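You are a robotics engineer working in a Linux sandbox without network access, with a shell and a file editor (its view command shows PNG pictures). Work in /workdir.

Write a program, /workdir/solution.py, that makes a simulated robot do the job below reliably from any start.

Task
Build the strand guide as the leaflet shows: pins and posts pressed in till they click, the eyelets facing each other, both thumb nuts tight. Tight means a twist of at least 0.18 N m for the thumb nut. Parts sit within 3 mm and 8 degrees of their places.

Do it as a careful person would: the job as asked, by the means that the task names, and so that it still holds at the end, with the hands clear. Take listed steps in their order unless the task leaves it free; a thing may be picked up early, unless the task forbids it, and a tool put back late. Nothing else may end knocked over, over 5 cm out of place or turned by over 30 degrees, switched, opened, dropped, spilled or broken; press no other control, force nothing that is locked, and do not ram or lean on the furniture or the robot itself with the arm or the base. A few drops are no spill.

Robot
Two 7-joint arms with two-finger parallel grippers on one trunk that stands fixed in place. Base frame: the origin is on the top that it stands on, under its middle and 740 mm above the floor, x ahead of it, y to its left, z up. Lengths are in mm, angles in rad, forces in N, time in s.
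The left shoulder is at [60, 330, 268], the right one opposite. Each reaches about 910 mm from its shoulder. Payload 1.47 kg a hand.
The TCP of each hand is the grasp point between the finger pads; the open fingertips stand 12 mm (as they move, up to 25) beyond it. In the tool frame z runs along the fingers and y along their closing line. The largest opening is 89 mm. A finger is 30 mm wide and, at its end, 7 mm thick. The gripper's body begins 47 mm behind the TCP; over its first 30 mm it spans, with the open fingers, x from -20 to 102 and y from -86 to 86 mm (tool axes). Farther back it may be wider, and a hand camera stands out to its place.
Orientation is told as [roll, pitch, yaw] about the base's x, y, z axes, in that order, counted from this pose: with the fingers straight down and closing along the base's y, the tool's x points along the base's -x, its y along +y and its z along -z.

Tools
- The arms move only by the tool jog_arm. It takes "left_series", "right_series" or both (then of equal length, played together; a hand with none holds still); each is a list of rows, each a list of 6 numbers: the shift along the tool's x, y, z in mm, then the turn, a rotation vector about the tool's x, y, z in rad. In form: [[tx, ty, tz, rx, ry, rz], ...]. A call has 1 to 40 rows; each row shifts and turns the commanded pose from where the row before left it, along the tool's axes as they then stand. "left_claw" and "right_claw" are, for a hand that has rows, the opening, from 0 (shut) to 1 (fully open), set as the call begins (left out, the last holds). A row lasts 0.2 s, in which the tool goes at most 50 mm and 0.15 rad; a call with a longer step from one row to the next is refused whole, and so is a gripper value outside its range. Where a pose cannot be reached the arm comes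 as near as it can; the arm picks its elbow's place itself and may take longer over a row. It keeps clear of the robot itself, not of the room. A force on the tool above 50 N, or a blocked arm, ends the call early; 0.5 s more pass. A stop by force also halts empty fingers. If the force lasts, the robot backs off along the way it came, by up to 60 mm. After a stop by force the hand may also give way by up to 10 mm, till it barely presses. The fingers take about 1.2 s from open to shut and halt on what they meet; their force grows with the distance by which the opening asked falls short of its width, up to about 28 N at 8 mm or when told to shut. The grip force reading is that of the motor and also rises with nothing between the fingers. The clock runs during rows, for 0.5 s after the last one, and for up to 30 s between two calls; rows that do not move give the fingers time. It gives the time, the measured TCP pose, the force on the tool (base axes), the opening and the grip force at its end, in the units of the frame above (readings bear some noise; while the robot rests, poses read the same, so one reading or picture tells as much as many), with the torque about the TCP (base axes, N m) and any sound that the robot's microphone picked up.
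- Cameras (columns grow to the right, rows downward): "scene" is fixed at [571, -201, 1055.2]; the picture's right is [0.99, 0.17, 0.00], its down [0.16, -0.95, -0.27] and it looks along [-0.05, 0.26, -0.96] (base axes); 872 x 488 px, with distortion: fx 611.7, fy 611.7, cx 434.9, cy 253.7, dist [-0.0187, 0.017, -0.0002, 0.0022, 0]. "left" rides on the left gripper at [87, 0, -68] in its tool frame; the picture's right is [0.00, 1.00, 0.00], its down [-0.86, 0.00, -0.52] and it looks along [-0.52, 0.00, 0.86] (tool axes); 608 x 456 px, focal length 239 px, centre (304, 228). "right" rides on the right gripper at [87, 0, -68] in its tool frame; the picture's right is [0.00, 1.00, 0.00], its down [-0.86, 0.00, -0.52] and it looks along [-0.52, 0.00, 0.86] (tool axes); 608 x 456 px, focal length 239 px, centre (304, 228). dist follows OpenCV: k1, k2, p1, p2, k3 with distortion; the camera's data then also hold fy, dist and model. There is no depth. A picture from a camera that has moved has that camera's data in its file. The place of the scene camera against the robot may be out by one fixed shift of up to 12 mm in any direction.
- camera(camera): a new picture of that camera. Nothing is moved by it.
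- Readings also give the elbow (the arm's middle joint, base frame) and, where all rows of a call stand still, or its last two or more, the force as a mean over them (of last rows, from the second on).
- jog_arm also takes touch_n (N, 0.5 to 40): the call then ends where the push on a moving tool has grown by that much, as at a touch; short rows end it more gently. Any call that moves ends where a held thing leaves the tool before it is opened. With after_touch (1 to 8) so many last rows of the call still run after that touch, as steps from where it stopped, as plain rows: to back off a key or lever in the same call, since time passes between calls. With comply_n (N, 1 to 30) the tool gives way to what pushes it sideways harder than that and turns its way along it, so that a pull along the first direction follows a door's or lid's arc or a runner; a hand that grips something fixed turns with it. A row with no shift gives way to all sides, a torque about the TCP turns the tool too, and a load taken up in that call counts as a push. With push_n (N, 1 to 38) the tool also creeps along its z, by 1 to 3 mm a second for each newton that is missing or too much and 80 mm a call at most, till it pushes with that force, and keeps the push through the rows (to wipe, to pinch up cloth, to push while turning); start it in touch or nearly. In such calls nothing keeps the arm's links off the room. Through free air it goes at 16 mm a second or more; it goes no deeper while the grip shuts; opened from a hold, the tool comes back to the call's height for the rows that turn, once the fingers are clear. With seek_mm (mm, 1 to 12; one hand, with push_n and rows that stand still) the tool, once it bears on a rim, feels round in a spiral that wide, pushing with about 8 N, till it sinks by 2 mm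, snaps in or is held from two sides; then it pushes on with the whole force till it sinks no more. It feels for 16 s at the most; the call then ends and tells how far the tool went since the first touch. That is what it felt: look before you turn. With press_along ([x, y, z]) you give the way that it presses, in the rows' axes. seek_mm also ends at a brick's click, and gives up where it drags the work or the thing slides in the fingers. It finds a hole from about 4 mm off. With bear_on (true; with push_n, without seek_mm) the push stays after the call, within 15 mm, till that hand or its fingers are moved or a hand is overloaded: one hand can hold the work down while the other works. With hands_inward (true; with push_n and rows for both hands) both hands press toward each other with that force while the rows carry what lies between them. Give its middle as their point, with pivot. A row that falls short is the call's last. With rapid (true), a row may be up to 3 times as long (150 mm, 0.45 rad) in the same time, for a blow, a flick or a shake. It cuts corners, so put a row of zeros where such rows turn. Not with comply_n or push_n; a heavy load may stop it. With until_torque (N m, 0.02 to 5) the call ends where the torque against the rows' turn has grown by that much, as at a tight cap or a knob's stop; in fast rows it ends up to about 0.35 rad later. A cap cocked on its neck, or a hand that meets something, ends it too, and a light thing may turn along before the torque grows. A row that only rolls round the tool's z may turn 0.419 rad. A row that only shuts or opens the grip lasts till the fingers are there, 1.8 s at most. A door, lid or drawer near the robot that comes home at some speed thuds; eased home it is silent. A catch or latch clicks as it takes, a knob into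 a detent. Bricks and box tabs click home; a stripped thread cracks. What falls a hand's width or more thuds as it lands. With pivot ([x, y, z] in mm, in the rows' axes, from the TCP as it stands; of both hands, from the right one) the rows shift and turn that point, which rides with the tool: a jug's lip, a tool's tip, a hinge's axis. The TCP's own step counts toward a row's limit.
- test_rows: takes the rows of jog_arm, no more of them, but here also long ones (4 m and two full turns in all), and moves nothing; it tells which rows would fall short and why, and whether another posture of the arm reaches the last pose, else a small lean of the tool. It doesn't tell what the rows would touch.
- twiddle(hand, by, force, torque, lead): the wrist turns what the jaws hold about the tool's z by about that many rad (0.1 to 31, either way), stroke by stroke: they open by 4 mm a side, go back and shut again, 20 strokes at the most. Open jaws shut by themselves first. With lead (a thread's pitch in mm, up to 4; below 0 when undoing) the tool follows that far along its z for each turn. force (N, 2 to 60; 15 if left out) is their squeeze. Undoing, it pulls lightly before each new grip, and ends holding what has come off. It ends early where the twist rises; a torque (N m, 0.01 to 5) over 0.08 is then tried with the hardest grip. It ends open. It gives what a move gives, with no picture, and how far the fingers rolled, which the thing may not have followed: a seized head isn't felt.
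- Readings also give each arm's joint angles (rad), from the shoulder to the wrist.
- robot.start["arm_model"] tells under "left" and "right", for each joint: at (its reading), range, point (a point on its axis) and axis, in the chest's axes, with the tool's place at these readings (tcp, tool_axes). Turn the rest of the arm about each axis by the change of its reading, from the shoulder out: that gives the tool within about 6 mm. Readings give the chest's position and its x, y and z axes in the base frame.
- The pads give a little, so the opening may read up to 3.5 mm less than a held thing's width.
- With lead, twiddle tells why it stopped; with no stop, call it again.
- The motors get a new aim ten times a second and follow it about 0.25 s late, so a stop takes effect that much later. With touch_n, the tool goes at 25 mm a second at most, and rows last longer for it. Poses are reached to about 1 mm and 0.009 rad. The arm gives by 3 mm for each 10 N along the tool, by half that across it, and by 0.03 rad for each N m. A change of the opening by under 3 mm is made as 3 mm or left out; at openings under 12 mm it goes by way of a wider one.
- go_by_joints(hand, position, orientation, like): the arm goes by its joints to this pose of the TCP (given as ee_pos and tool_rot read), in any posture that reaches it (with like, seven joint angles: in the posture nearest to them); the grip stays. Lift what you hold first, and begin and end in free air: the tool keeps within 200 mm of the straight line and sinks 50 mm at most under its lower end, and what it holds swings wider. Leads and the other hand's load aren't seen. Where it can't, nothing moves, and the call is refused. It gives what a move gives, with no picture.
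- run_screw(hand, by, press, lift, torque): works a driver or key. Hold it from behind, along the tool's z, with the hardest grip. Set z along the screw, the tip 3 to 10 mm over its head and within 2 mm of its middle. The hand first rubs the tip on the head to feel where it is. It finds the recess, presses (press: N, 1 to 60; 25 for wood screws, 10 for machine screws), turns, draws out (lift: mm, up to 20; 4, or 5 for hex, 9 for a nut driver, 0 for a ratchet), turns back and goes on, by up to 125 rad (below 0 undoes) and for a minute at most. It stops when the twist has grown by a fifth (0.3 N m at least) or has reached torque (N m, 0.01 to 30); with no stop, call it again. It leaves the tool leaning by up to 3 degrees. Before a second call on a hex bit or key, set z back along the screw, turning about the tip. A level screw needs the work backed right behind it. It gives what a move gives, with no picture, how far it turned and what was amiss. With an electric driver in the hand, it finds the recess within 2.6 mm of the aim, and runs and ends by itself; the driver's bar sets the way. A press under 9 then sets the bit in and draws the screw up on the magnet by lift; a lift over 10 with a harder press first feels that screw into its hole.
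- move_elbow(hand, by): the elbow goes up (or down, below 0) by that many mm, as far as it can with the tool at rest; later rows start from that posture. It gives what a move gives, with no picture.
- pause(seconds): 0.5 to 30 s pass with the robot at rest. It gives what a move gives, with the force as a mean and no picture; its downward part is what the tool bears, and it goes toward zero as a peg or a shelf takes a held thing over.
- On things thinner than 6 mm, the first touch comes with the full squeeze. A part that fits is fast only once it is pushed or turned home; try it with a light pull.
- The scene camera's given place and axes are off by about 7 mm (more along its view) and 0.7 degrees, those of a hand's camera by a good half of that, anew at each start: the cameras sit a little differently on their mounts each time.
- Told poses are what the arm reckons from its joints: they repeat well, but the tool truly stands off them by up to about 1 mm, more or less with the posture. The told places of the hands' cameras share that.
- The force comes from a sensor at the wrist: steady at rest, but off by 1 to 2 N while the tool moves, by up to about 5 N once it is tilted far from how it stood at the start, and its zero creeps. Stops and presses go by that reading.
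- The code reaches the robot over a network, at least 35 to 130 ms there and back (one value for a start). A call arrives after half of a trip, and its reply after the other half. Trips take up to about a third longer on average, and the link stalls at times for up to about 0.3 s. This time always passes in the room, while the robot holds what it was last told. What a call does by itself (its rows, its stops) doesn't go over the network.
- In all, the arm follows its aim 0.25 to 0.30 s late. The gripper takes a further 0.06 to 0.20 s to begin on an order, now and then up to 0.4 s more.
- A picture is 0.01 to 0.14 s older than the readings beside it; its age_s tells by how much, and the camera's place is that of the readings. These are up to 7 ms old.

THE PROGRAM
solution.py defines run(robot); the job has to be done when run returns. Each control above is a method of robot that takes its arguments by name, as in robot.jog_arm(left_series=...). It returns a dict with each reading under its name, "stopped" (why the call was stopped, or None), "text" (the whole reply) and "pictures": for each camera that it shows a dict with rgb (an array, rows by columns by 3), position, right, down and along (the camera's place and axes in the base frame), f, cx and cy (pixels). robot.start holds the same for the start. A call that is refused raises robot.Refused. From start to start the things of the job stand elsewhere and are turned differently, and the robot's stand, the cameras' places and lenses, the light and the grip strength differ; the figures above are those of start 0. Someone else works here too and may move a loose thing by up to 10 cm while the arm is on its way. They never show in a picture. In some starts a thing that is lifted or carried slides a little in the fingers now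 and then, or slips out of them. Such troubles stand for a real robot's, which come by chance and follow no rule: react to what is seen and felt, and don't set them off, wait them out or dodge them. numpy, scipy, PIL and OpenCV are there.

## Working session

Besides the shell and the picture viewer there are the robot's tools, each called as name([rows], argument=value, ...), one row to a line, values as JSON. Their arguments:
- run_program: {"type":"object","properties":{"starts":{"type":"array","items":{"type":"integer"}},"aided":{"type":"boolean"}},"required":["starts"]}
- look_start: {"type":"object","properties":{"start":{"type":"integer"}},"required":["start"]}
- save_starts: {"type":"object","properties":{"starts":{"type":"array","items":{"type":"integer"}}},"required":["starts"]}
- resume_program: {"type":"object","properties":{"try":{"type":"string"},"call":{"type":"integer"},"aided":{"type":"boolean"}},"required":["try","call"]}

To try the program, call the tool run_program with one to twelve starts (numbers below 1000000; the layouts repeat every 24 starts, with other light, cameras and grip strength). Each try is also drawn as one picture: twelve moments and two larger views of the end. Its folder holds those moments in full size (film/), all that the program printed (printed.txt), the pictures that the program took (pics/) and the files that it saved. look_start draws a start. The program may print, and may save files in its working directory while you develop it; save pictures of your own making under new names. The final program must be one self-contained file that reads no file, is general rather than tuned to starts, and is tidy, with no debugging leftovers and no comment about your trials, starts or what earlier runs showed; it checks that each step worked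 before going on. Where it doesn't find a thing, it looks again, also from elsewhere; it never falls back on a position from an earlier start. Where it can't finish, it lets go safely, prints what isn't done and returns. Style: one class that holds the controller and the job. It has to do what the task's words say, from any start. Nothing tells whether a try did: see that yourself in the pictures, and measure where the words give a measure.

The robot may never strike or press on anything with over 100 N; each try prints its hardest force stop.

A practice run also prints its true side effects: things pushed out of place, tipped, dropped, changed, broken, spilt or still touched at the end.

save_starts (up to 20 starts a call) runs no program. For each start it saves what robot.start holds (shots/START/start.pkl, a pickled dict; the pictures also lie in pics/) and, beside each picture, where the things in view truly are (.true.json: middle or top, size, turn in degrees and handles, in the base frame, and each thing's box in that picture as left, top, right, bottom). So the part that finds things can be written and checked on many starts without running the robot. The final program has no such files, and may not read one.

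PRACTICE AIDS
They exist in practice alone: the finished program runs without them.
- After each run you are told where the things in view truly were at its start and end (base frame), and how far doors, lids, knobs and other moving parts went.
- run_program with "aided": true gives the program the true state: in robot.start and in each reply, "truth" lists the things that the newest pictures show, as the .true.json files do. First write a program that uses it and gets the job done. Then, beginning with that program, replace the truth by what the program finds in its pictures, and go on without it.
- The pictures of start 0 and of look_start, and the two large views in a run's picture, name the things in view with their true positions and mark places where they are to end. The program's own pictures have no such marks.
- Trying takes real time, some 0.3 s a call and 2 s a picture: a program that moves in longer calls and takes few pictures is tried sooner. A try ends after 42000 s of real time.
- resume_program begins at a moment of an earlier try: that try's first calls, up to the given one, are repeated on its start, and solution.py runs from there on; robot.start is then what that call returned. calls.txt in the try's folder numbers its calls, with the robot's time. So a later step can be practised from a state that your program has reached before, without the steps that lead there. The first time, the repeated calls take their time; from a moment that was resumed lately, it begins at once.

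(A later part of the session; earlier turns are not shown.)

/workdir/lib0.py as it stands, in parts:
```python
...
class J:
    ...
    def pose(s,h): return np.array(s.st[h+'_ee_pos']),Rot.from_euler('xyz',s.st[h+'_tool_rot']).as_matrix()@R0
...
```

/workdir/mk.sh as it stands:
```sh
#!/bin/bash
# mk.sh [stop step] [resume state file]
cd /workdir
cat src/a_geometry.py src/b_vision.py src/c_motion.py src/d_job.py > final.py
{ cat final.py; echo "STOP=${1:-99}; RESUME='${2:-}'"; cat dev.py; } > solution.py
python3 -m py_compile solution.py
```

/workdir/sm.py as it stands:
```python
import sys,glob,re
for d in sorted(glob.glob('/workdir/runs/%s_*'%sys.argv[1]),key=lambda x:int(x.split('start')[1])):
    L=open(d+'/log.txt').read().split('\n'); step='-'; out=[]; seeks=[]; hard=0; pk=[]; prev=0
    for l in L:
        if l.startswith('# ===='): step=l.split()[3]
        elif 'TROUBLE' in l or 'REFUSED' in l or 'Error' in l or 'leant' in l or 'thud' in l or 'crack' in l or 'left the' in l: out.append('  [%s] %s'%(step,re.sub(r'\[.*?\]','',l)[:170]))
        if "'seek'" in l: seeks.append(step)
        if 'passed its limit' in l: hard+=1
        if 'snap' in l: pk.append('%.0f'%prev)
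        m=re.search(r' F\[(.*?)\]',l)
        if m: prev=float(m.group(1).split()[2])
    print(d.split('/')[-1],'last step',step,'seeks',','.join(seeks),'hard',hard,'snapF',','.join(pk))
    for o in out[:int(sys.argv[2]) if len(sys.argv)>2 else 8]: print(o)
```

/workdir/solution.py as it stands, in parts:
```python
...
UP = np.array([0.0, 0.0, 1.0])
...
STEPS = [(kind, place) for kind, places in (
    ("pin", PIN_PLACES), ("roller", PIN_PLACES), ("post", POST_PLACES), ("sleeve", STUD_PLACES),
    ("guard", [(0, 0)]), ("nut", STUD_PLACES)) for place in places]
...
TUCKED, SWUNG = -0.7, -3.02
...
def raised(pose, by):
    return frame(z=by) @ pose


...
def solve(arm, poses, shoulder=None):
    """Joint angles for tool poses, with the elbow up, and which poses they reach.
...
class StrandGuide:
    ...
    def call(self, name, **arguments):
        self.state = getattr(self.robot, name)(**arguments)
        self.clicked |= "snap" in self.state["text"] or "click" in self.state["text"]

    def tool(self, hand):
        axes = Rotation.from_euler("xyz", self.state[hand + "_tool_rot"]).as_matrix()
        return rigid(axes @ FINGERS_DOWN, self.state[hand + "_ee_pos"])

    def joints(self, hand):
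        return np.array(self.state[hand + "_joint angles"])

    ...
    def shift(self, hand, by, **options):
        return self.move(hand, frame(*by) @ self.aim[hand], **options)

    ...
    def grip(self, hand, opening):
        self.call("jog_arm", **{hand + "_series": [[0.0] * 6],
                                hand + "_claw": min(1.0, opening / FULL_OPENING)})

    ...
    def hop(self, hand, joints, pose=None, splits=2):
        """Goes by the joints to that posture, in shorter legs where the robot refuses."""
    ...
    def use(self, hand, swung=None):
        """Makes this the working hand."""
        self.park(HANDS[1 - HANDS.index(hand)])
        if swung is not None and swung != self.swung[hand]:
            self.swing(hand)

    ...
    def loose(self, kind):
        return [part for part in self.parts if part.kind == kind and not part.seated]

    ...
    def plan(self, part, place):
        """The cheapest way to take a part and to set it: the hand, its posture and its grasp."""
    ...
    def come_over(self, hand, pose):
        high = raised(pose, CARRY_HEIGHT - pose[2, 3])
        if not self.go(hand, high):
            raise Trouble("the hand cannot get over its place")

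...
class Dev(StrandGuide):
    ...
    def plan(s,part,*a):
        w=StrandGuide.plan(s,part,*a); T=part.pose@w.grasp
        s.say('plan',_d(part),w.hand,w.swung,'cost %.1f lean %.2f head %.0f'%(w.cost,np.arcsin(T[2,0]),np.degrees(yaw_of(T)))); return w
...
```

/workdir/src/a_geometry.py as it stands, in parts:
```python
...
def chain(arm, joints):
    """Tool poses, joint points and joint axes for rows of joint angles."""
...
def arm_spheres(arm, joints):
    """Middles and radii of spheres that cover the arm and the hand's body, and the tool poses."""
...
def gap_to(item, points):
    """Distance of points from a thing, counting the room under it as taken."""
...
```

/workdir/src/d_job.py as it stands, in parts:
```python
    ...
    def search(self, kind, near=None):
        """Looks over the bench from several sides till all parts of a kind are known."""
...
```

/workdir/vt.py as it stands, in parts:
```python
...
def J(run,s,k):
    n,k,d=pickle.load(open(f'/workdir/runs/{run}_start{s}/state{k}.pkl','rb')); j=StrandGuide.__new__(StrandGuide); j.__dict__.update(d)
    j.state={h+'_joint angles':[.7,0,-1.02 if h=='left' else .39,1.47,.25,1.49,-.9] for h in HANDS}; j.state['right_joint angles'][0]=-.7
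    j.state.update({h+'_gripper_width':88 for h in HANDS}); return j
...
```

run_program(starts=[0,2,3,4,5,6,7,8,10,11,12,15], aided=true)

```text
start 0: the program ran to its end; ended at 1087 s after 563 calls; force stops 0; side effects: none; picture: runs/024_start0/film.png
truly, at the start (base frame, mm): strand guide base middle [444.0, 113.0, 29.0], turned 36.0 degrees; grooved roller middle [266.0, -274.0, 11.0], turned 41.0 degrees; grooved roller middle [327.0, -221.0, 11.0], turned 41.0 degrees; grooved roller middle [387.0, -168.0, 11.0], turned 41.0 degrees; grooved roller middle [247.0, -191.0, 11.0], turned 41.0 degrees; grooved roller middle [307.0, -138.0, 11.0], turned 41.0 degrees; spacer sleeve middle [780.0, 197.0, 15.0], turned 49.0 degrees; spacer sleeve middle [822.0, 245.0, 15.0], turned 49.0 degrees; roller guard middle [685.0, 321.0, 33.0], turned 49.0 degrees; axle pin middle [143.0, -163.0, 25.0], turned 41.0 degrees; axle pin middle [180.0, -130.0, 25.0], turned 41.0 degrees; axle pin middle [218.0, -97.0, 25.0], turned 41.0 degrees; axle pin middle [256.0, -64.0, 25.0], turned 41.0 degrees; axle pin middle [293.0, -31.0, 25.0], turned 41.0 degrees; eyelet post middle [729.0, 237.0, 22.0], turned 49.0 degrees; thumb nut middle [731.0, 155.0, 12.0], turned 49.0 degrees
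truly, at the end (base frame, mm): strand guide base middle [440.0, 118.0, 29.0], turned 36.0 degrees; grooved roller middle [401.0, 70.0, 31.0], turned -23.0 degrees; grooved roller middle [498.0, 139.0, 31.0], turned 127.0 degrees; grooved roller middle [406.0, 114.0, 31.0], turned -133.0 degrees; grooved roller middle [449.0, 105.0, 31.0], turned 127.0 degrees; grooved roller middle [455.0, 149.0, 31.0], turned -93.0 degrees; spacer sleeve middle [482.0, 187.0, 29.0], turned -56.0 degrees; spacer sleeve middle [361.0, 100.0, 29.0], turned -45.0 degrees; roller guard middle [440.0, 119.0, 52.0], turned 36.0 degrees; axle pin middle [401.0, 69.0, 28.0], turned -2.0 degrees; axle pin middle [449.0, 104.0, 28.0], turned -62.0 degrees; axle pin middle [498.0, 139.0, 28.0], turned -153.0 degrees; axle pin middle [406.0, 114.0, 28.0], turned -71.0 degrees; axle pin middle [454.0, 149.0, 28.0], turned -83.0 degrees; eyelet post middle [526.0, 180.0, 25.0], turned 36.0 degrees; thumb nut middle [482.0, 188.0, 53.0], turned 95.0 degrees
t=1087 calls=563

start 2: the program ran to its end; ended at 1246 s after 629 calls; force stops 0; side effects: none; picture: runs/024_start2/film.png
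truly, at the start (base frame, mm): strand guide base middle [455.0, 130.0, 29.0], turned 57.0 degrees; grooved roller middle [247.0, -273.0, 11.0], turned 38.0 degrees; grooved roller middle [310.0, -223.0, 11.0], turned 38.0 degrees; grooved roller middle [373.0, -173.0, 11.0], turned 38.0 degrees; grooved roller middle [232.0, -189.0, 11.0], turned 38.0 degrees; grooved roller middle [295.0, -139.0, 11.0], turned 38.0 degrees; spacer sleeve middle [758.0, 187.0, 15.0], turned 40.0 degrees; spacer sleeve middle [806.0, 228.0, 15.0], turned 40.0 degrees; roller guard middle [683.0, 324.0, 33.0], turned 40.0 degrees; axle pin middle [129.0, -156.0, 25.0], turned 38.0 degrees; axle pin middle [169.0, -125.0, 25.0], turned 38.0 degrees; axle pin middle [208.0, -94.0, 25.0], turned 38.0 degrees; axle pin middle [247.0, -63.0, 25.0], turned 38.0 degrees; axle pin middle [286.0, -32.0, 25.0], turned 38.0 degrees; eyelet post middle [713.0, 235.0, 22.0], turned 40.0 degrees; thumb nut middle [703.0, 154.0, 12.0], turned 40.0 degrees
truly, at the end (base frame, mm): strand guide base middle [446.0, 123.0, 29.0], turned 57.0 degrees; grooved roller middle [428.0, 63.0, 31.0], turned -25.0 degrees; grooved roller middle [492.0, 164.0, 32.0], turned -74.0 degrees; grooved roller middle [416.0, 106.0, 31.0], turned 66.0 degrees; grooved roller middle [460.0, 113.0, 31.0], turned 146.0 degrees; grooved roller middle [449.0, 157.0, 32.0], turned 68.0 degrees; spacer sleeve middle [460.0, 203.0, 29.0], turned -172.0 degrees; spacer sleeve middle [378.0, 77.0, 29.0], turned -62.0 degrees; roller guard middle [444.0, 124.0, 52.0], turned 57.0 degrees; axle pin middle [427.0, 63.0, 28.0], turned -15.0 degrees; axle pin middle [460.0, 114.0, 28.0], turned -41.0 degrees; axle pin middle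 [492.0, 164.0, 29.0], turned 18.0 degrees; axle pin middle [416.0, 106.0, 28.0], turned 93.0 degrees; axle pin middle [448.0, 157.0, 29.0], turned 135.0 degrees; eyelet post middle [503.0, 212.0, 25.0], turned 57.0 degrees; thumb nut middle [460.0, 203.0, 53.0], turned -84.0 degrees
Trying again: the roller is not where it was.
Trying again: the roller has left the fingers.
Trying again: the post does not go on.
Trying again: the fingers met something beside the nut.
t=1246 calls=629

start 3: the program ran to its end; ended at 1110 s after 621 calls; force stops 0; side effects: none; picture: runs/024_start3/film.png
truly, at the start (base frame, mm): strand guide base middle [451.0, 139.0, 29.0], turned 30.0 degrees; grooved roller middle [302.0, -280.0, 11.0], turned 44.0 degrees; grooved roller middle [360.0, -225.0, 11.0], turned 44.0 degrees; grooved roller middle [418.0, -170.0, 11.0], turned 44.0 degrees; grooved roller middle [279.0, -198.0, 11.0], turned 44.0 degrees; grooved roller middle [337.0, -143.0, 11.0], turned 44.0 degrees; spacer sleeve middle [793.0, 204.0, 15.0], turned 55.0 degrees; spacer sleeve middle [830.0, 256.0, 15.0], turned 55.0 degrees; roller guard middle [687.0, 318.0, 33.0], turned 55.0 degrees; axle pin middle [174.0, -174.0, 25.0], turned 44.0 degrees; axle pin middle [210.0, -140.0, 25.0], turned 44.0 degrees; axle pin middle [246.0, -106.0, 25.0], turned 44.0 degrees; axle pin middle [283.0, -71.0, 25.0], turned 44.0 degrees; axle pin middle [319.0, -37.0, 25.0], turned 44.0 degrees; eyelet post middle [738.0, 238.0, 22.0], turned 55.0 degrees; thumb nut middle [749.0, 158.0, 12.0], turned 55.0 degrees
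truly, at the end (base frame, mm): strand guide base middle [447.0, 143.0, 29.0], turned 29.0 degrees; grooved roller middle [402.0, 100.0, 31.0], turned 112.0 degrees; grooved roller middle [508.0, 158.0, 31.0], turned 72.0 degrees; grooved roller middle [412.0, 143.0, 31.0], turned -148.0 degrees; grooved roller middle [455.0, 129.0, 31.0], turned 162.0 degrees; grooved roller middle [465.0, 172.0, 31.0], turned 154.0 degrees; spacer sleeve middle [497.0, 208.0, 29.0], turned -48.0 degrees; spacer sleeve middle [366.0, 134.0, 29.0], turned -47.0 degrees; roller guard middle [445.0, 145.0, 52.0], turned 29.0 degrees; axle pin middle [402.0, 100.0, 28.0], turned 121.0 degrees; axle pin middle [455.0, 128.0, 28.0], turned -58.0 degrees; axle pin middle [507.0, 157.0, 28.0], turned 92.0 degrees; axle pin middle [413.0, 143.0, 28.0], turned 172.0 degrees; axle pin middle [465.0, 172.0, 28.0], turned -68.0 degrees; eyelet post middle [540.0, 194.0, 25.0], turned 28.0 degrees; thumb nut middle [497.0, 207.0, 53.0], turned -89.0 degrees
Trying again: the fingers met something beside the nut.
Trying again: the fingers met something beside the nut.
t=1110 calls=621

start 4: the program ran to its end; ended at 587 s after 401 calls; force stops 0; side effects: none; picture: runs/024_start4/film.png
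truly, at the start (base frame, mm): strand guide base middle [348.0, 120.0, 29.0], turned 53.0 degrees; grooved roller middle [198.0, -284.0, 11.0], turned 40.0 degrees; grooved roller middle [259.0, -233.0, 11.0], turned 40.0 degrees; grooved roller middle [321.0, -182.0, 11.0], turned 40.0 degrees; grooved roller middle [180.0, -201.0, 11.0], turned 40.0 degrees; grooved roller middle [242.0, -150.0, 11.0], turned 40.0 degrees; spacer sleeve middle [701.0, 172.0, 15.0], turned 37.0 degrees; spacer sleeve middle [752.0, 211.0, 15.0], turned 37.0 degrees; roller guard middle [635.0, 314.0, 33.0], turned 37.0 degrees; axle pin middle [77.0, -170.0, 25.0], turned 40.0 degrees; axle pin middle [115.0, -138.0, 25.0], turned 40.0 degrees; axle pin middle [154.0, -106.0, 25.0], turned 40.0 degrees; axle pin middle [192.0, -74.0, 25.0], turned 40.0 degrees; axle pin middle [231.0, -42.0, 25.0], turned 40.0 degrees; eyelet post middle [660.0, 223.0, 22.0], turned 37.0 degrees; thumb nut middle [645.0, 143.0, 12.0], turned 37.0 degrees
truly, at the end (base frame, mm): strand guide base middle [333.0, 129.0, 29.0], turned 46.0 degrees; grooved roller middle [303.0, 75.0, 31.0], turned 25.0 degrees; grooved roller middle [345.0, 117.0, 31.0], turned -174.0 degrees; grooved roller middle [300.0, 119.0, 31.0], turned -124.0 degrees; grooved roller middle [387.0, 160.0, 31.0], turned 36.0 degrees; grooved roller middle [343.0, 162.0, 31.0], turned -23.0 degrees; spacer sleeve middle [701.0, 172.0, 15.0], turned 37.0 degrees; spacer sleeve middle [752.0, 211.0, 15.0], turned 37.0 degrees; roller guard middle [635.0, 314.0, 33.0], turned 37.0 degrees; axle pin middle [303.0, 74.0, 28.0], turned -24.0 degrees; axle pin middle [345.0, 117.0, 28.0], turned -64.0 degrees; axle pin middle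 [387.0, 160.0, 28.0], turned -145.0 degrees; axle pin middle [300.0, 119.0, 28.0], turned -104.0 degrees; axle pin middle [342.0, 162.0, 28.0], turned -49.0 degrees; eyelet post middle [407.0, 205.0, 25.0], turned -133.0 degrees; thumb nut middle [645.0, 143.0, 12.0], turned 37.0 degrees
Trying again: the base is not where it was.
Trying again: no loose post is in sight.
Trying again: no loose post is in sight.
Stopped: the post could not be set. Not done: post, sleeve, sleeve, guard, nut, nut.
t=587 calls=401

start 5: the program ran to its end; ended at 1265 s after 791 calls; force stops 1, the hardest at 50 N; side effects: none; picture: runs/024_start5/film.png
truly, at the start (base frame, mm): strand guide base middle [432.0, 139.0, 29.0], turned 43.0 degrees; grooved roller middle [265.0, -270.0, 11.0], turned 36.0 degrees; grooved roller middle [330.0, -222.0, 11.0], turned 36.0 degrees; grooved roller middle [394.0, -175.0, 11.0], turned 36.0 degrees; grooved roller middle [253.0, -186.0, 11.0], turned 36.0 degrees; grooved roller middle [318.0, -138.0, 11.0], turned 36.0 degrees; spacer sleeve middle [773.0, 202.0, 15.0], turned 49.0 degrees; spacer sleeve middle [815.0, 250.0, 15.0], turned 49.0 degrees; roller guard middle [679.0, 327.0, 33.0], turned 49.0 degrees; axle pin middle [151.0, -149.0, 25.0], turned 36.0 degrees; axle pin middle [192.0, -119.0, 25.0], turned 36.0 degrees; axle pin middle [232.0, -89.0, 25.0], turned 36.0 degrees; axle pin middle [272.0, -60.0, 25.0], turned 36.0 degrees; axle pin middle [313.0, -30.0, 25.0], turned 36.0 degrees; eyelet post middle [722.0, 242.0, 22.0], turned 49.0 degrees; thumb nut middle [724.0, 161.0, 12.0], turned 49.0 degrees
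truly, at the end (base frame, mm): strand guide base middle [428.0, 133.0, 29.0], turned 44.0 degrees; grooved roller middle [396.0, 80.0, 31.0], turned -15.0 degrees; grooved roller middle [439.0, 122.0, 31.0], turned -140.0 degrees; grooved roller middle [395.0, 125.0, 31.0], turned 50.0 degrees; grooved roller middle [482.0, 163.0, 31.0], turned -160.0 degrees; grooved roller middle [438.0, 166.0, 31.0], turned -49.0 degrees; spacer sleeve middle [460.0, 209.0, 29.0], turned -48.0 degrees; spacer sleeve middle [352.0, 105.0, 29.0], turned -42.0 degrees; roller guard middle [426.0, 134.0, 52.0], turned 44.0 degrees; axle pin middle [396.0, 80.0, 28.0], turned 122.0 degrees; axle pin middle [439.0, 121.0, 28.0], turned -40.0 degrees; axle pin middle [482.0, 163.0, 28.0], turned -109.0 degrees; axle pin middle [395.0, 125.0, 28.0], turned -30.0 degrees; axle pin middle [438.0, 166.0, 28.0], turned -59.0 degrees; eyelet post middle [504.0, 207.0, 25.0], turned -136.0 degrees; thumb nut middle [723.0, 181.0, 18.0], turned -1.0 degrees
Trying again: the nut has left the fingers.
Trying again: no loose nut is in sight.
Trying again: no loose nut is in sight.
Trying again: no loose nut is in sight.
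Stopped: the nut could not be set. Not done: nut.
t=1265 calls=791

start 6: the program ran to its end; ended at 1123 s after 574 calls; force stops 0; side effects: none; picture: runs/024_start6/film.png
truly, at the start (base frame, mm): strand guide base middle [343.0, 117.0, 29.0], turned 51.0 degrees; grooved roller middle [209.0, -282.0, 11.0], turned 46.0 degrees; grooved roller middle [265.0, -224.0, 11.0], turned 46.0 degrees; grooved roller middle [320.0, -166.0, 11.0], turned 46.0 degrees; grooved roller middle [183.0, -201.0, 11.0], turned 46.0 degrees; grooved roller middle [238.0, -143.0, 11.0], turned 46.0 degrees; spacer sleeve middle [719.0, 179.0, 15.0], turned 54.0 degrees; spacer sleeve middle [756.0, 231.0, 15.0], turned 54.0 degrees; roller guard middle [614.0, 296.0, 33.0], turned 54.0 degrees; axle pin middle [76.0, -182.0, 25.0], turned 46.0 degrees; axle pin middle [111.0, -146.0, 25.0], turned 46.0 degrees; axle pin middle [146.0, -110.0, 25.0], turned 46.0 degrees; axle pin middle [180.0, -74.0, 25.0], turned 46.0 degrees; axle pin middle [215.0, -38.0, 25.0], turned 46.0 degrees; eyelet post middle [664.0, 216.0, 22.0], turned 54.0 degrees; thumb nut middle [673.0, 135.0, 12.0], turned 54.0 degrees
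truly, at the end (base frame, mm): strand guide base middle [340.0, 112.0, 29.0], turned 50.0 degrees; grooved roller middle [315.0, 55.0, 31.0], turned 46.0 degrees; grooved roller middle [390.0, 148.0, 32.0], turned 66.0 degrees; grooved roller middle [308.0, 99.0, 31.0], turned 57.0 degrees; grooved roller middle [353.0, 101.0, 31.0], turned 17.0 degrees; grooved roller middle [347.0, 146.0, 31.0], turned -16.0 degrees; spacer sleeve middle [363.0, 190.0, 29.0], turned -156.0 degrees; spacer sleeve middle [268.0, 74.0, 29.0], turned -84.0 degrees; roller guard middle [338.0, 113.0, 52.0], turned 50.0 degrees; axle pin middle [315.0, 55.0, 28.0], turned -14.0 degrees; axle pin middle [353.0, 101.0, 28.0], turned 47.0 degrees; axle pin middle [391.0, 148.0, 29.0], turned -129.0 degrees; axle pin middle [308.0, 99.0, 28.0], turned 98.0 degrees; axle pin middle [346.0, 145.0, 28.0], turned -52.0 degrees; eyelet post middle [407.0, 193.0, 25.0], turned -129.0 degrees; thumb nut middle [363.0, 190.0, 53.0], turned 87.0 degrees
t=1123 calls=574

start 7: the program ran to its end; ended at 533 s after 290 calls; force stops 1, the hardest at 50 N; side effects: sg pin0 is still touched; picture: runs/024_start7/film.png
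truly, at the start (base frame, mm): strand guide base middle [430.0, 141.0, 29.0], turned 46.0 degrees; grooved roller middle [250.0, -268.0, 11.0], turned 31.0 degrees; grooved roller middle [319.0, -227.0, 11.0], turned 31.0 degrees; grooved roller middle [387.0, -186.0, 11.0], turned 31.0 degrees; grooved roller middle [246.0, -183.0, 11.0], turned 31.0 degrees; grooved roller middle [314.0, -142.0, 11.0], turned 31.0 degrees; spacer sleeve middle [769.0, 167.0, 15.0], turned 40.0 degrees; spacer sleeve middle [818.0, 209.0, 15.0], turned 40.0 degrees; roller guard middle [695.0, 305.0, 33.0], turned 40.0 degrees; axle pin middle [148.0, -136.0, 25.0], turned 31.0 degrees; axle pin middle [191.0, -111.0, 25.0], turned 31.0 degrees; axle pin middle [234.0, -85.0, 25.0], turned 31.0 degrees; axle pin middle [277.0, -59.0, 25.0], turned 31.0 degrees; axle pin middle [320.0, -34.0, 25.0], turned 31.0 degrees; eyelet post middle [724.0, 215.0, 22.0], turned 40.0 degrees; thumb nut middle [714.0, 134.0, 12.0], turned 40.0 degrees
truly, at the end (base frame, mm): strand guide base middle [368.0, 153.0, 29.0], turned 28.0 degrees; grooved roller middle [250.0, -268.0, 11.0], turned 31.0 degrees; grooved roller middle [319.0, -227.0, 11.0], turned 31.0 degrees; grooved roller middle [387.0, -186.0, 11.0], turned 31.0 degrees; grooved roller middle [246.0, -183.0, 11.0], turned 31.0 degrees; grooved roller middle [314.0, -142.0, 11.0], turned 31.0 degrees; spacer sleeve middle [769.0, 167.0, 15.0], turned 40.0 degrees; spacer sleeve middle [818.0, 209.0, 15.0], turned 40.0 degrees; roller guard middle [695.0, 305.0, 33.0], turned 40.0 degrees; axle pin middle [560.0, -429.0, 424.0], turned -152.0 degrees; axle pin middle [376.0, 139.0, 28.0], turned -51.0 degrees; axle pin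 middle [429.0, 167.0, 28.0], turned -91.0 degrees; axle pin middle [334.0, 153.0, 28.0], turned -21.0 degrees; axle pin middle [386.0, 182.0, 28.0], turned 109.0 degrees; eyelet post middle [724.0, 215.0, 22.0], turned 40.0 degrees; thumb nut middle [714.0, 134.0, 12.0], turned 40.0 degrees
Trying again: the pin did not click.
Trying again: the pin does not go on.
Trying again: the pin does not go on.
Stopped: the pin could not be set. Not done: pin, roller, roller, roller, roller, roller, post, post, sleeve, sleeve, guard, nut, nut.
t=533 calls=290

start 8: the program ran to its end; ended at 1167 s after 596 calls; force stops 0; side effects: none; picture: runs/024_start8/film.png
truly, at the start (base frame, mm): strand guide base middle [433.0, -115.0, 29.0], turned 72.0 degrees; grooved roller middle [587.0, -509.0, 11.0], turned 89.0 degrees; grooved roller middle [588.0, -429.0, 11.0], turned 89.0 degrees; grooved roller middle [589.0, -349.0, 11.0], turned 89.0 degrees; grooved roller middle [512.0, -468.0, 11.0], turned 89.0 degrees; grooved roller middle [514.0, -388.0, 11.0], turned 89.0 degrees; spacer sleeve middle [604.0, 197.0, 15.0], turned 103.0 degrees; spacer sleeve middle [589.0, 259.0, 15.0], turned 103.0 degrees; roller guard middle [448.0, 193.0, 33.0], turned 103.0 degrees; axle pin middle [421.0, -526.0, 25.0], turned 89.0 degrees; axle pin middle [422.0, -476.0, 25.0], turned 89.0 degrees; axle pin middle [423.0, -426.0, 25.0], turned 89.0 degrees; axle pin middle [424.0, -376.0, 25.0], turned 89.0 degrees; axle pin middle [425.0, -326.0, 25.0], turned 89.0 degrees; eyelet post middle [542.0, 179.0, 22.0], turned 103.0 degrees; thumb nut middle [609.0, 133.0, 12.0], turned 103.0 degrees
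truly, at the end (base frame, mm): strand guide base middle [423.0, -115.0, 29.0], turned 74.0 degrees; grooved roller middle [423.0, -177.0, 31.0], turned -137.0 degrees; grooved roller middle [456.0, -61.0, 31.0], turned 122.0 degrees; grooved roller middle [416.0, -81.0, 31.0], turned 63.0 degrees; grooved roller middle [439.0, -120.0, 31.0], turned -117.0 degrees; grooved roller middle [400.0, -139.0, 31.0], turned -116.0 degrees; spacer sleeve middle [413.0, -34.0, 29.0], turned 156.0 degrees; spacer sleeve middle [372.0, -179.0, 29.0], turned -73.0 degrees; roller guard middle [421.0, -115.0, 52.0], turned 74.0 degrees; axle pin middle [423.0, -177.0, 28.0], turned -137.0 degrees; axle pin middle [399.0, -139.0, 28.0], turned 4.0 degrees; axle pin middle [416.0, -82.0, 28.0], turned -47.0 degrees; eyelet post middle [452.0, -13.0, 25.0], turned -106.0 degrees; thumb nut middle [413.0, -34.0, 53.0], turned 134.0 degrees; eyelet post middle [394.0, -217.0, 25.0], turned 74.0 degrees; thumb nut middle [372.0, -178.0, 53.0], turned -155.0 degrees
t=1167 calls=596

start 10: the program ran to its end; ended at 1060 s after 549 calls; force stops 0; side effects: none; picture: runs/024_start10/film.png
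truly, at the start (base frame, mm): strand guide base middle [359.0, 108.0, 29.0], turned 42.0 degrees; grooved roller middle [210.0, -267.0, 11.0], turned 41.0 degrees; grooved roller middle [270.0, -214.0, 11.0], turned 41.0 degrees; grooved roller middle [330.0, -161.0, 11.0], turned 41.0 degrees; grooved roller middle [191.0, -184.0, 11.0], turned 41.0 degrees; grooved roller middle [251.0, -131.0, 11.0], turned 41.0 degrees; spacer sleeve middle [689.0, 195.0, 15.0], turned 48.0 degrees; spacer sleeve middle [732.0, 242.0, 15.0], turned 48.0 degrees; roller guard middle [596.0, 321.0, 33.0], turned 48.0 degrees; axle pin middle [86.0, -156.0, 25.0], turned 41.0 degrees; axle pin middle [124.0, -123.0, 25.0], turned 41.0 degrees; axle pin middle [161.0, -90.0, 25.0], turned 41.0 degrees; axle pin middle [199.0, -57.0, 25.0], turned 41.0 degrees; axle pin middle [236.0, -24.0, 25.0], turned 41.0 degrees; eyelet post middle [639.0, 236.0, 22.0], turned 48.0 degrees; thumb nut middle [639.0, 154.0, 12.0], turned 48.0 degrees
truly, at the end (base frame, mm): strand guide base middle [358.0, 107.0, 29.0], turned 42.0 degrees; grooved roller middle [325.0, 54.0, 31.0], turned 24.0 degrees; grooved roller middle [414.0, 135.0, 31.0], turned 73.0 degrees; grooved roller middle [325.0, 99.0, 31.0], turned -126.0 degrees; grooved roller middle [369.0, 95.0, 31.0], turned -116.0 degrees; grooved roller middle [369.0, 139.0, 31.0], turned 4.0 degrees; spacer sleeve middle [392.0, 181.0, 29.0], turned 171.0 degrees; spacer sleeve middle [281.0, 79.0, 29.0], turned 61.0 degrees; roller guard middle [357.0, 109.0, 52.0], turned 42.0 degrees; axle pin middle [325.0, 54.0, 28.0], turned -16.0 degrees; axle pin middle [369.0, 95.0, 28.0], turned -76.0 degrees; axle pin middle [413.0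, 135.0, 28.0], turned -77.0 degrees; axle pin middle [325.0, 99.0, 28.0], turned -115.0 degrees; axle pin middle [369.0, 139.0, 28.0], turned -76.0 degrees; eyelet post middle [436.0, 178.0, 25.0], turned -138.0 degrees; thumb nut middle [392.0, 181.0, 53.0], turned 88.0 degrees
t=1060 calls=549

start 11: the program ran to its end; ended at 940 s after 569 calls; force stops 0; side effects: none; picture: runs/024_start11/film.png
truly, at the start (base frame, mm): strand guide base middle [443.0, 132.0, 29.0], turned 52.0 degrees; grooved roller middle [274.0, -272.0, 11.0], turned 43.0 degrees; grooved roller middle [333.0, -217.0, 11.0], turned 43.0 degrees; grooved roller middle [392.0, -163.0, 11.0], turned 43.0 degrees; grooved roller middle [253.0, -189.0, 11.0], turned 43.0 degrees; grooved roller middle [312.0, -135.0, 11.0], turned 43.0 degrees; spacer sleeve middle [766.0, 194.0, 15.0], turned 43.0 degrees; spacer sleeve middle [813.0, 237.0, 15.0], turned 43.0 degrees; roller guard middle [686.0, 328.0, 33.0], turned 43.0 degrees; axle pin middle [148.0, -164.0, 25.0], turned 43.0 degrees; axle pin middle [184.0, -130.0, 25.0], turned 43.0 degrees; axle pin middle [221.0, -96.0, 25.0], turned 43.0 degrees; axle pin middle [258.0, -62.0, 25.0], turned 43.0 degrees; axle pin middle [295.0, -28.0, 25.0], turned 43.0 degrees; eyelet post middle [720.0, 239.0, 22.0], turned 43.0 degrees; thumb nut middle [713.0, 158.0, 12.0], turned 43.0 degrees
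truly, at the end (base frame, mm): strand guide base middle [442.0, 133.0, 29.0], turned 53.0 degrees; grooved roller middle [419.0, 75.0, 31.0], turned -24.0 degrees; grooved roller middle [492.0, 172.0, 31.0], turned 136.0 degrees; grooved roller middle [411.0, 119.0, 31.0], turned -114.0 degrees; grooved roller middle [456.0, 123.0, 31.0], turned 145.0 degrees; grooved roller middle [447.0, 167.0, 31.0], turned -94.0 degrees; spacer sleeve middle [461.0, 213.0, 29.0], turned -35.0 degrees; spacer sleeve middle [371.0, 93.0, 29.0], turned -35.0 degrees; roller guard middle [440.0, 135.0, 52.0], turned 53.0 degrees; axle pin middle [419.0, 76.0, 28.0], turned 6.0 degrees; axle pin middle [455.0, 123.0, 28.0], turned -53.0 degrees; axle pin middle [491.0, 171.0, 28.0], turned -154.0 degrees; axle pin middle [411.0, 119.0, 28.0], turned -84.0 degrees; axle pin middle [447.0, 167.0, 28.0], turned -45.0 degrees; eyelet post middle [506.0, 218.0, 25.0], turned 53.0 degrees; thumb nut middle [462.0, 213.0, 53.0], turned 102.0 degrees
Trying again: the base is not where it was.
Trying again: the fingers met something beside the nut.
Trying again: the fingers met something beside the nut.
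Trying again: the fingers met something beside the nut.
Stopped: the nut could not be set. Not done: nut.
t=940 calls=569

start 12: the program ran to its end; ended at 1205 s after 634 calls; force stops 0; side effects: none; picture: runs/024_start12/film.png
truly, at the start (base frame, mm): strand guide base middle [432.0, 155.0, 29.0], turned 49.0 degrees; grooved roller middle [263.0, -270.0, 11.0], turned 38.0 degrees; grooved roller middle [326.0, -221.0, 11.0], turned 38.0 degrees; grooved roller middle [389.0, -171.0, 11.0], turned 38.0 degrees; grooved roller middle [248.0, -186.0, 11.0], turned 38.0 degrees; grooved roller middle [311.0, -137.0, 11.0], turned 38.0 degrees; spacer sleeve middle [774.0, 214.0, 15.0], turned 46.0 degrees; spacer sleeve middle [819.0, 260.0, 15.0], turned 46.0 degrees; roller guard middle [688.0, 344.0, 33.0], turned 46.0 degrees; axle pin middle [146.0, -153.0, 25.0], turned 38.0 degrees; axle pin middle [185.0, -122.0, 25.0], turned 38.0 degrees; axle pin middle [224.0, -91.0, 25.0], turned 38.0 degrees; axle pin middle [264.0, -60.0, 25.0], turned 38.0 degrees; axle pin middle [303.0, -29.0, 25.0], turned 38.0 degrees; eyelet post middle [726.0, 258.0, 22.0], turned 46.0 degrees; thumb nut middle [723.0, 176.0, 12.0], turned 46.0 degrees
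truly, at the end (base frame, mm): strand guide base middle [420.0, 154.0, 29.0], turned 51.0 degrees; grooved roller middle [395.0, 97.0, 31.0], turned -21.0 degrees; grooved roller middle [432.0, 144.0, 31.0], turned -131.0 degrees; grooved roller middle [388.0, 141.0, 31.0], turned 95.0 degrees; grooved roller middle [471.0, 190.0, 31.0], turned -149.0 degrees; grooved roller middle [426.0, 187.0, 31.0], turned 165.0 degrees; spacer sleeve middle [442.0, 232.0, 29.0], turned -178.0 degrees; spacer sleeve middle [348.0, 116.0, 29.0], turned -74.0 degrees; roller guard middle [418.0, 156.0, 52.0], turned 51.0 degrees; axle pin middle [395.0, 97.0, 28.0], turned -81.0 degrees; axle pin middle [433.0, 143.0, 28.0], turned 28.0 degrees; axle pin middle [470.0, 190.0, 28.0], turned 129.0 degrees; axle pin middle [388.0, 141.0, 28.0], turned -161.0 degrees; axle pin middle [426.0, 187.0, 28.0], turned 135.0 degrees; eyelet post middle [487.0, 236.0, 25.0], turned 51.0 degrees; thumb nut middle [442.0, 232.0, 53.0], turned 103.0 degrees
Trying again: the roller has left the fingers.
Trying again: the base is not where it was.
t=1205 calls=634

start 15: the program ran to its end; ended at 442 s after 280 calls; force stops 0; side effects: sg pin2 is still touched; picture: runs/024_start15/film.png
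truly, at the start (base frame, mm): strand guide base middle [429.0, 94.0, 29.0], turned 97.0 degrees; grooved roller middle [612.0, -314.0, 11.0], turned 85.0 degrees; grooved roller middle [619.0, -234.0, 11.0], turned 85.0 degrees; grooved roller middle [626.0, -154.0, 11.0], turned 85.0 degrees; grooved roller middle [541.0, -267.0, 11.0], turned 85.0 degrees; grooved roller middle [548.0, -188.0, 11.0], turned 85.0 degrees; spacer sleeve middle [634.0, 384.0, 15.0], turned 99.0 degrees; spacer sleeve middle [624.0, 447.0, 15.0], turned 99.0 degrees; roller guard middle [478.0, 392.0, 33.0], turned 99.0 degrees; axle pin middle [446.0, -319.0, 25.0], turned 85.0 degrees; axle pin middle [450.0, -270.0, 25.0], turned 85.0 degrees; axle pin middle [455.0, -220.0, 25.0], turned 85.0 degrees; axle pin middle [459.0, -170.0, 25.0], turned 85.0 degrees; axle pin middle [463.0, -120.0, 25.0], turned 85.0 degrees; eyelet post middle [570.0, 371.0, 22.0], turned 99.0 degrees; thumb nut middle [634.0, 320.0, 12.0], turned 99.0 degrees
truly, at the end (base frame, mm): strand guide base middle [429.0, 92.0, 29.0], turned 97.0 degrees; grooved roller middle [612.0, -314.0, 11.0], turned 85.0 degrees; grooved roller middle [619.0, -234.0, 11.0], turned 85.0 degrees; grooved roller middle [626.0, -154.0, 11.0], turned 85.0 degrees; grooved roller middle [541.0, -267.0, 11.0], turned 85.0 degrees; grooved roller middle [548.0, -188.0, 11.0], turned 85.0 degrees; spacer sleeve middle [634.0, 384.0, 15.0], turned 99.0 degrees; spacer sleeve middle [624.0, 447.0, 15.0], turned 99.0 degrees; roller guard middle [478.0, 392.0, 33.0], turned 99.0 degrees; axle pin middle [446.0, -319.0, 25.0], turned 85.0 degrees; axle pin middle [450.0, -270.0, 25.0], turned 85.0 degrees; axle pin middle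 [564.0, -428.0, 430.0], turned -100.0 degrees; axle pin middle [462.0, 54.0, 25.0], turned -58.0 degrees; axle pin middle [409.0, 120.0, 28.0], turned -179.0 degrees; eyelet post middle [570.0, 371.0, 22.0], turned 99.0 degrees; thumb nut middle [634.0, 320.0, 12.0], turned 99.0 degrees
Trying again: the hand cannot get over its place.
Trying again: the pin has left the fingers.
Trying again: the pin does not go on.
Stopped: the pin could not be set. Not done: pin, pin, pin, pin, roller, roller, roller, roller, roller, post, post, sleeve, sleeve, guard, nut, nut.
t=442 calls=280
```

```bash
cd /workdir; python3 sm.py 024 6
```

```text
024_start0 last step 16 seeks 1,10,11,12 hard 0 snapF 13,21,14,15,16,25,18
024_start2 last step 16 seeks 0,1,2,10,10,10,10,11 hard 0 snapF 8,18,25,16,8,16,16
  [5] # TROUBLE the roller is not where it was
  [7] 261 417s jog_a r   F w2.0  stopped in row 6 (right hand): the held thing left the tool 
  [7] # TROUBLE the roller has left the fingers
  [10] # TROUBLE the post does not go on
  [16] 582 1040s jog_a l {'touch': 8}  F w42.9  stopped in row 6 (left hand): the arm was blocked (forearm on something outside) the left forearm leant on something, up to 50 N 
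  [16] # TROUBLE the fingers met something beside the nut
024_start3 last step 16 seeks 3 hard 0 snapF 13,13,16,10,11,24,19
  [11] 406 558s jog_a l {'touch': 8}  F w42.0   the left forearm leant on something, up to 11 N
  [11] 407 559s jog_a l {'claw': 0.0}  F w26.4   the left forearm leant on something, up to 12 N
  [11] 408 561s jog_a l   F w26.4   the left forearm leant on something, up to 12 N
  [16] 568 898s jog_a l {'touch': 8}  F w40.8  stopped in row 4 (left hand): the arm was blocked (forearm on something outside) the left forearm leant on something, up to 56 N |
  [16] # TROUBLE the fingers met something beside the nut
  [16] 569 900s jog_a l   F w40.8   the left forearm leant on something, up to 6 N | hardest press of base, trunk or arm so far: 55 N
024_start4 last step 11 seeks 0,10,11 hard 0 snapF 23,20,20,13,17,31,12
  [11] # TROUBLE the base is not where it was
  [11] # TROUBLE no loose post is in sight
  [11] # TROUBLE no loose post is in sight
  [11] # TROUBLE the post could not be set
024_start5 last step 16 seeks 0,10,12,14,14 hard 1 snapF 22,22,11,12,16,24,21
  [15] 487 689s jog_a l   F w20.8   heard: thud
  [15] # TROUBLE the nut has left the fingers
  [15] 488 689s jog_a l   F w0.0  stopped in row 1 (left hand): the held thing left the tool 
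  [15] 562 800s jog_a l {'touch': 8}  F w42.1   the left forearm leant on something, up to 24 N
  [15] 563 801s jog_a l {'claw': 0.0}  F w26.8   the left forearm leant on something, up to 25 N
  [15] 564 803s jog_a l   F w26.8   the left forearm leant on something, up to 25 N
024_start6 last step 16 seeks 0,2,13 hard 0 snapF 20,21,22,18,14,22,22
024_start7 last step 4 seeks 0,2,4,4,4,4,4,4,4,4,4 hard 1 snapF 24,25,23,19
  [4] # TROUBLE the pin did not click
  [4] # TROUBLE the pin does not go on
  [4] # TROUBLE the pin does not go on
  [4] # TROUBLE the pin could not be set
024_start8 last step 16 seeks 2,11,12,13 hard 0 snapF 23,17,24,19,17,19,19
024_start10 last step 16 seeks 0,12 hard 0 snapF 20,23,11,10,11,22,14
024_start11 last step 16 seeks 10,11 hard 0 snapF 16,15,16,21,12,21,23
  [15] # TROUBLE the base is not where it was
  [16] 540 902s jog_a l   F w40.4   the left forearm leant on something, up to 6 N
  [16] 542 903s jog_a l   F w40.4   the left forearm leant on something, up to 27 N
  [16] 543 904s jog_a l   F w40.4   the left forearm leant on something, up to 34 N | hardest press of base, trunk or arm so far: 34 N
  [16] 544 906s jog_a l   F w40.4   the left forearm leant on something, up to 34 N | hardest press of base, trunk or arm so far: 34 N
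  [16] 545 908s jog_a l {'touch': 8}  F w40.4  stopped in row 4 (left hand): the arm was blocked (forearm on something outside) the left forearm leant on something, up to 59 N |
024_start12 last step 16 seeks 1,3,10,11,12 hard 0 snapF 17,23,16,21,9,17,10
  [4] 179 go_by_joints REFUSED it found no way there; nothing moved
  [6] 232 354s jog_a l   F w2.3  stopped in row 6 (left hand): the held thing left the tool 
  [6] # TROUBLE the roller has left the fingers
  [15] # TROUBLE the base is not where it was
  [16] 599 1003s jog_a l {'touch': 8}  F w40.3   the left forearm leant on something, up to 47 N | hardest press of base, trunk or arm so far: 47 N
  [16] 600 1004s jog_a l {'claw': 0.0}  F w26.8   the left forearm leant on something, up to 47 N | hardest press of base, trunk or arm so far: 47 N
024_start15 last step 1 seeks 1,1,1,1 hard 0 snapF 11
  [1] 83 132s go_by r   F w0.0  stopped (right hand): the held thing left the tool 
  [1] # TROUBLE the hand cannot get over its place
  [1] # TROUBLE the pin has left the fingers
  [1] # TROUBLE the pin does not go on
  [1] # TROUBLE the pin could not be set
```

```bash
cd /workdir && python3 - <<'EOF'
from vt import *
import re
for s in (0,2,3,5,11,12,6):
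    L=open(f'runs/024_start{s}/log.txt').read().split('\n'); j=J('024',s,0); arm=j.arms['left']; step=0
    for i,l in enumerate(L):
        if l.startswith('# ===='): step=int(l.split()[3])
        if l.startswith('# plan'): plan=l[l.index('cost'):]; sw='True' in l
        m=re.search(r'w[\d.]+ (\[.*?\])',l)
        if m and 'go_by l' in l: last=m.group(1)
        if m and "'touch': 8" in l and ' l ' in l and step in(11,13,16) and sw and 'w4' in l[:90]:
            q=np.array([eval(m.group(1))]); c,r,_=arm_spheres(arm,q); g=(gap_to(j.leaflet,c)-r)[0]
            print(s,step,plan,'go',eval(last)[:3],'low',q[0,:5],'gap %.0f s%d'%(g.min(),g.argmin()),'elbow',chain(arm,q)[1][0,3].round(),'LEANT '+l.split('up to')[1][:5] if 'leant' in l else '')
EOF
```

```text
0 11 cost 4.6 lean -0.20 head -130 go [2.96, -0.99, -2.55] low [ 2.9  -1.14 -2.44  1.   -0.89] gap 13 s8 elbow [343. 365. 354.] 
0 16 cost 8.6 lean 0.52 head 20 go [2.93, -1.05, -2.57] low [ 2.88 -1.26 -2.44  0.96 -1.22] gap 2 s8 elbow [350. 373. 319.] 
2 11 cost 4.3 lean -0.20 head -139 go [2.96, -0.9, -2.62] low [ 2.85 -1.1  -2.4   1.11 -0.92] gap 2 s8 elbow [337. 376. 366.] 
2 16 cost 7.7 lean 0.52 head 10 go [2.9, -0.99, -2.57] low [ 2.85 -1.18 -2.47  1.09 -1.17] gap -15 s8 elbow [344. 381. 342.] LEANT  50 N
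2 16 cost 15.8 lean 0.52 head 10 go [2.98, -0.96, -2.72] low [ 2.86 -1.19 -2.48  1.09 -1.14] gap -17 s8 elbow [345. 379. 338.] LEANT  26 N
3 11 cost 2.5 lean 0.26 head 54 go [3.0, -0.96, -2.65] low [ 2.88 -1.12 -2.41  1.06 -0.98] gap -11 s8 elbow [340. 369. 361.] LEANT  11 N
3 16 cost 13.7 lean 0.70 head 20 go [2.88, -0.97, -2.63] low [ 2.78 -1.13 -2.42  1.17 -1.54] gap -12 s8 elbow [336. 397. 357.] LEANT  56 N
3 16 cost 21.9 lean 0.70 head 20 go [2.98, -0.93, -2.8] low [ 2.82 -1.14 -2.5   1.16 -1.5 ] gap -14 s8 elbow [339. 390. 352.] LEANT  51 N
3 16 cost 29.5 lean 0.70 head 10 go [2.98, -0.9, -2.88] low [ 2.86 -1.14 -2.68  1.17 -1.3 ] gap -9 s9 elbow [341. 387. 348.] 
5 11 cost 1.2 lean -0.20 head -129 go [2.96, -0.94, -2.62] low [ 2.88 -1.09 -2.47  1.08 -0.87] gap -2 s8 elbow [338. 371. 367.] 
11 11 cost 4.3 lean -0.20 head -137 go [2.96, -0.93, -2.62] low [ 2.86 -1.08 -2.46  1.12 -0.87] gap 1 s8 elbow [336. 375. 370.] 
11 16 cost 11.6 lean 0.52 head 10 go [2.87, -1.03, -2.52] low [ 2.83 -1.13 -2.47  1.1  -1.12] gap -12 s8 elbow [339. 386. 356.] LEANT  59 N
11 16 cost 20.1 lean 0.70 head 20 go [2.88, -0.98, -2.56] low [ 2.8  -1.13 -2.39  1.18 -1.58] gap -14 s8 elbow [337. 390. 358.] LEANT  59 N
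11 16 cost 27.9 lean 0.52 head 10 go [2.98, -0.97, -2.74] low [ 2.84 -1.14 -2.48  1.08 -1.1 ] gap -15 s8 elbow [340. 383. 353.] LEANT  57 N
12 11 cost 4.1 lean -0.20 head -134 go [2.95, -0.93, -2.65] low [ 2.85 -1.08 -2.48  1.1  -0.84] gap 2 s8 elbow [335. 379. 370.] 
12 16 cost 10.7 lean 0.70 head 20 go [2.97, -0.92, -2.79] low [ 2.83 -1.17 -2.52  1.14 -1.49] gap -24 s8 elbow [342. 389. 343.] LEANT  47 N
6 11 cost 0.6 lean 0.00 head 54 go [2.96, -0.74, -2.74] low [ 2.77 -0.95 -2.46  1.35 -0.63] gap 53 s2 elbow [316. 394. 405.] 
6 16 cost 2.9 lean 0.26 head 40 go [2.99, -0.94, -2.66] low [ 2.9  -1.12 -2.49  1.08 -0.92] gap 11 s8 elbow [341. 367. 358.] 
```

```bash
cd /workdir && grep "step 16" runs/024_start11/log.txt; tail -1 runs/024_start11/calls.txt; tail -2 runs/024_start12/calls.txt; tail -2 runs/024_start12/log.txt | cut -c1-50; ./mk.sh 99 /workdir/runs/024_start11/state16.pkl; cat >> solution.py <<'EOF'
def install(s,kind,place):
    if STEPS.index((kind,place))<16: return
    part=s.loose('nut')[0]; way=s.plan(part,place); h='left'; s.use(h,True); s.grip(h,42)
    def rep(t):
        q=s.joints(h); c,r,_=arm_spheres(s.arms[h],q[None]); g=(gap_to(s.leaflet,c)-r)[0]
        print(t,q[:5].round(2).tolist(),'gap %.0f'%g.min(),'z %.0f'%s.tool(h)[2,3],'LEANT' if 'leant' in s.state['text'] else '',(s.state['stopped'] or '')[:40])
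    P=part.pose@way.grasp
    s.come_over(h,P);rep('over')
    hi=raised(P,60); q=solve(s.arms[h],hi[None],SWUNG)[0][0]; print('like',q[:5].round(2).tolist())
    for i in range(2): s.hop(h,q,hi);rep('hop60')
    s.call('jog_arm',left_series=[[0.]*6]*2);rep('still2')
    s.call('jog_arm',left_series=[[0.]*6]*10);rep('still10')
    s.hop(h,q,hi);rep('hop60')
    s.shift(h,-20*UP);rep('down20 fast')
    s.shift(h,20*UP);rep('up20 fast')
    s.hop(h,q,hi);rep('hop60')
    s.shift(h,-20*UP,step=6,touch_n=8);rep('down20 touch')
    s.call('move_elbow',hand=h,by=100);rep('elbow')
    s.call('jog_arm',left_series=[[0.]*6]*10);rep('still10')
    for z in (30,15):
        hi=raised(P,z); q=solve(s.arms[h],hi[None],SWUNG)[0][0]; s.hop(h,q,hi);rep('hop%d'%z)
    s.shift(h,-15*UP,step=8,touch_n=8);rep('down15');s.grip(h,0);rep('grip');s.shift(h,50*UP);rep('up')
Dev.install=install
EOF
```

```text
# ==== step 16 nut (-75, 32) after call 536
569 939.9 s jog_arm
632 1204.1 s pause
633 1205.1 s jog_arm
633 1204s pause l  [559.8 429.3 449.9] F[-0.4 -0.6
634 1205s jog_a r  [ 560.3 -429.9  450.3] F[0.4 0.
```

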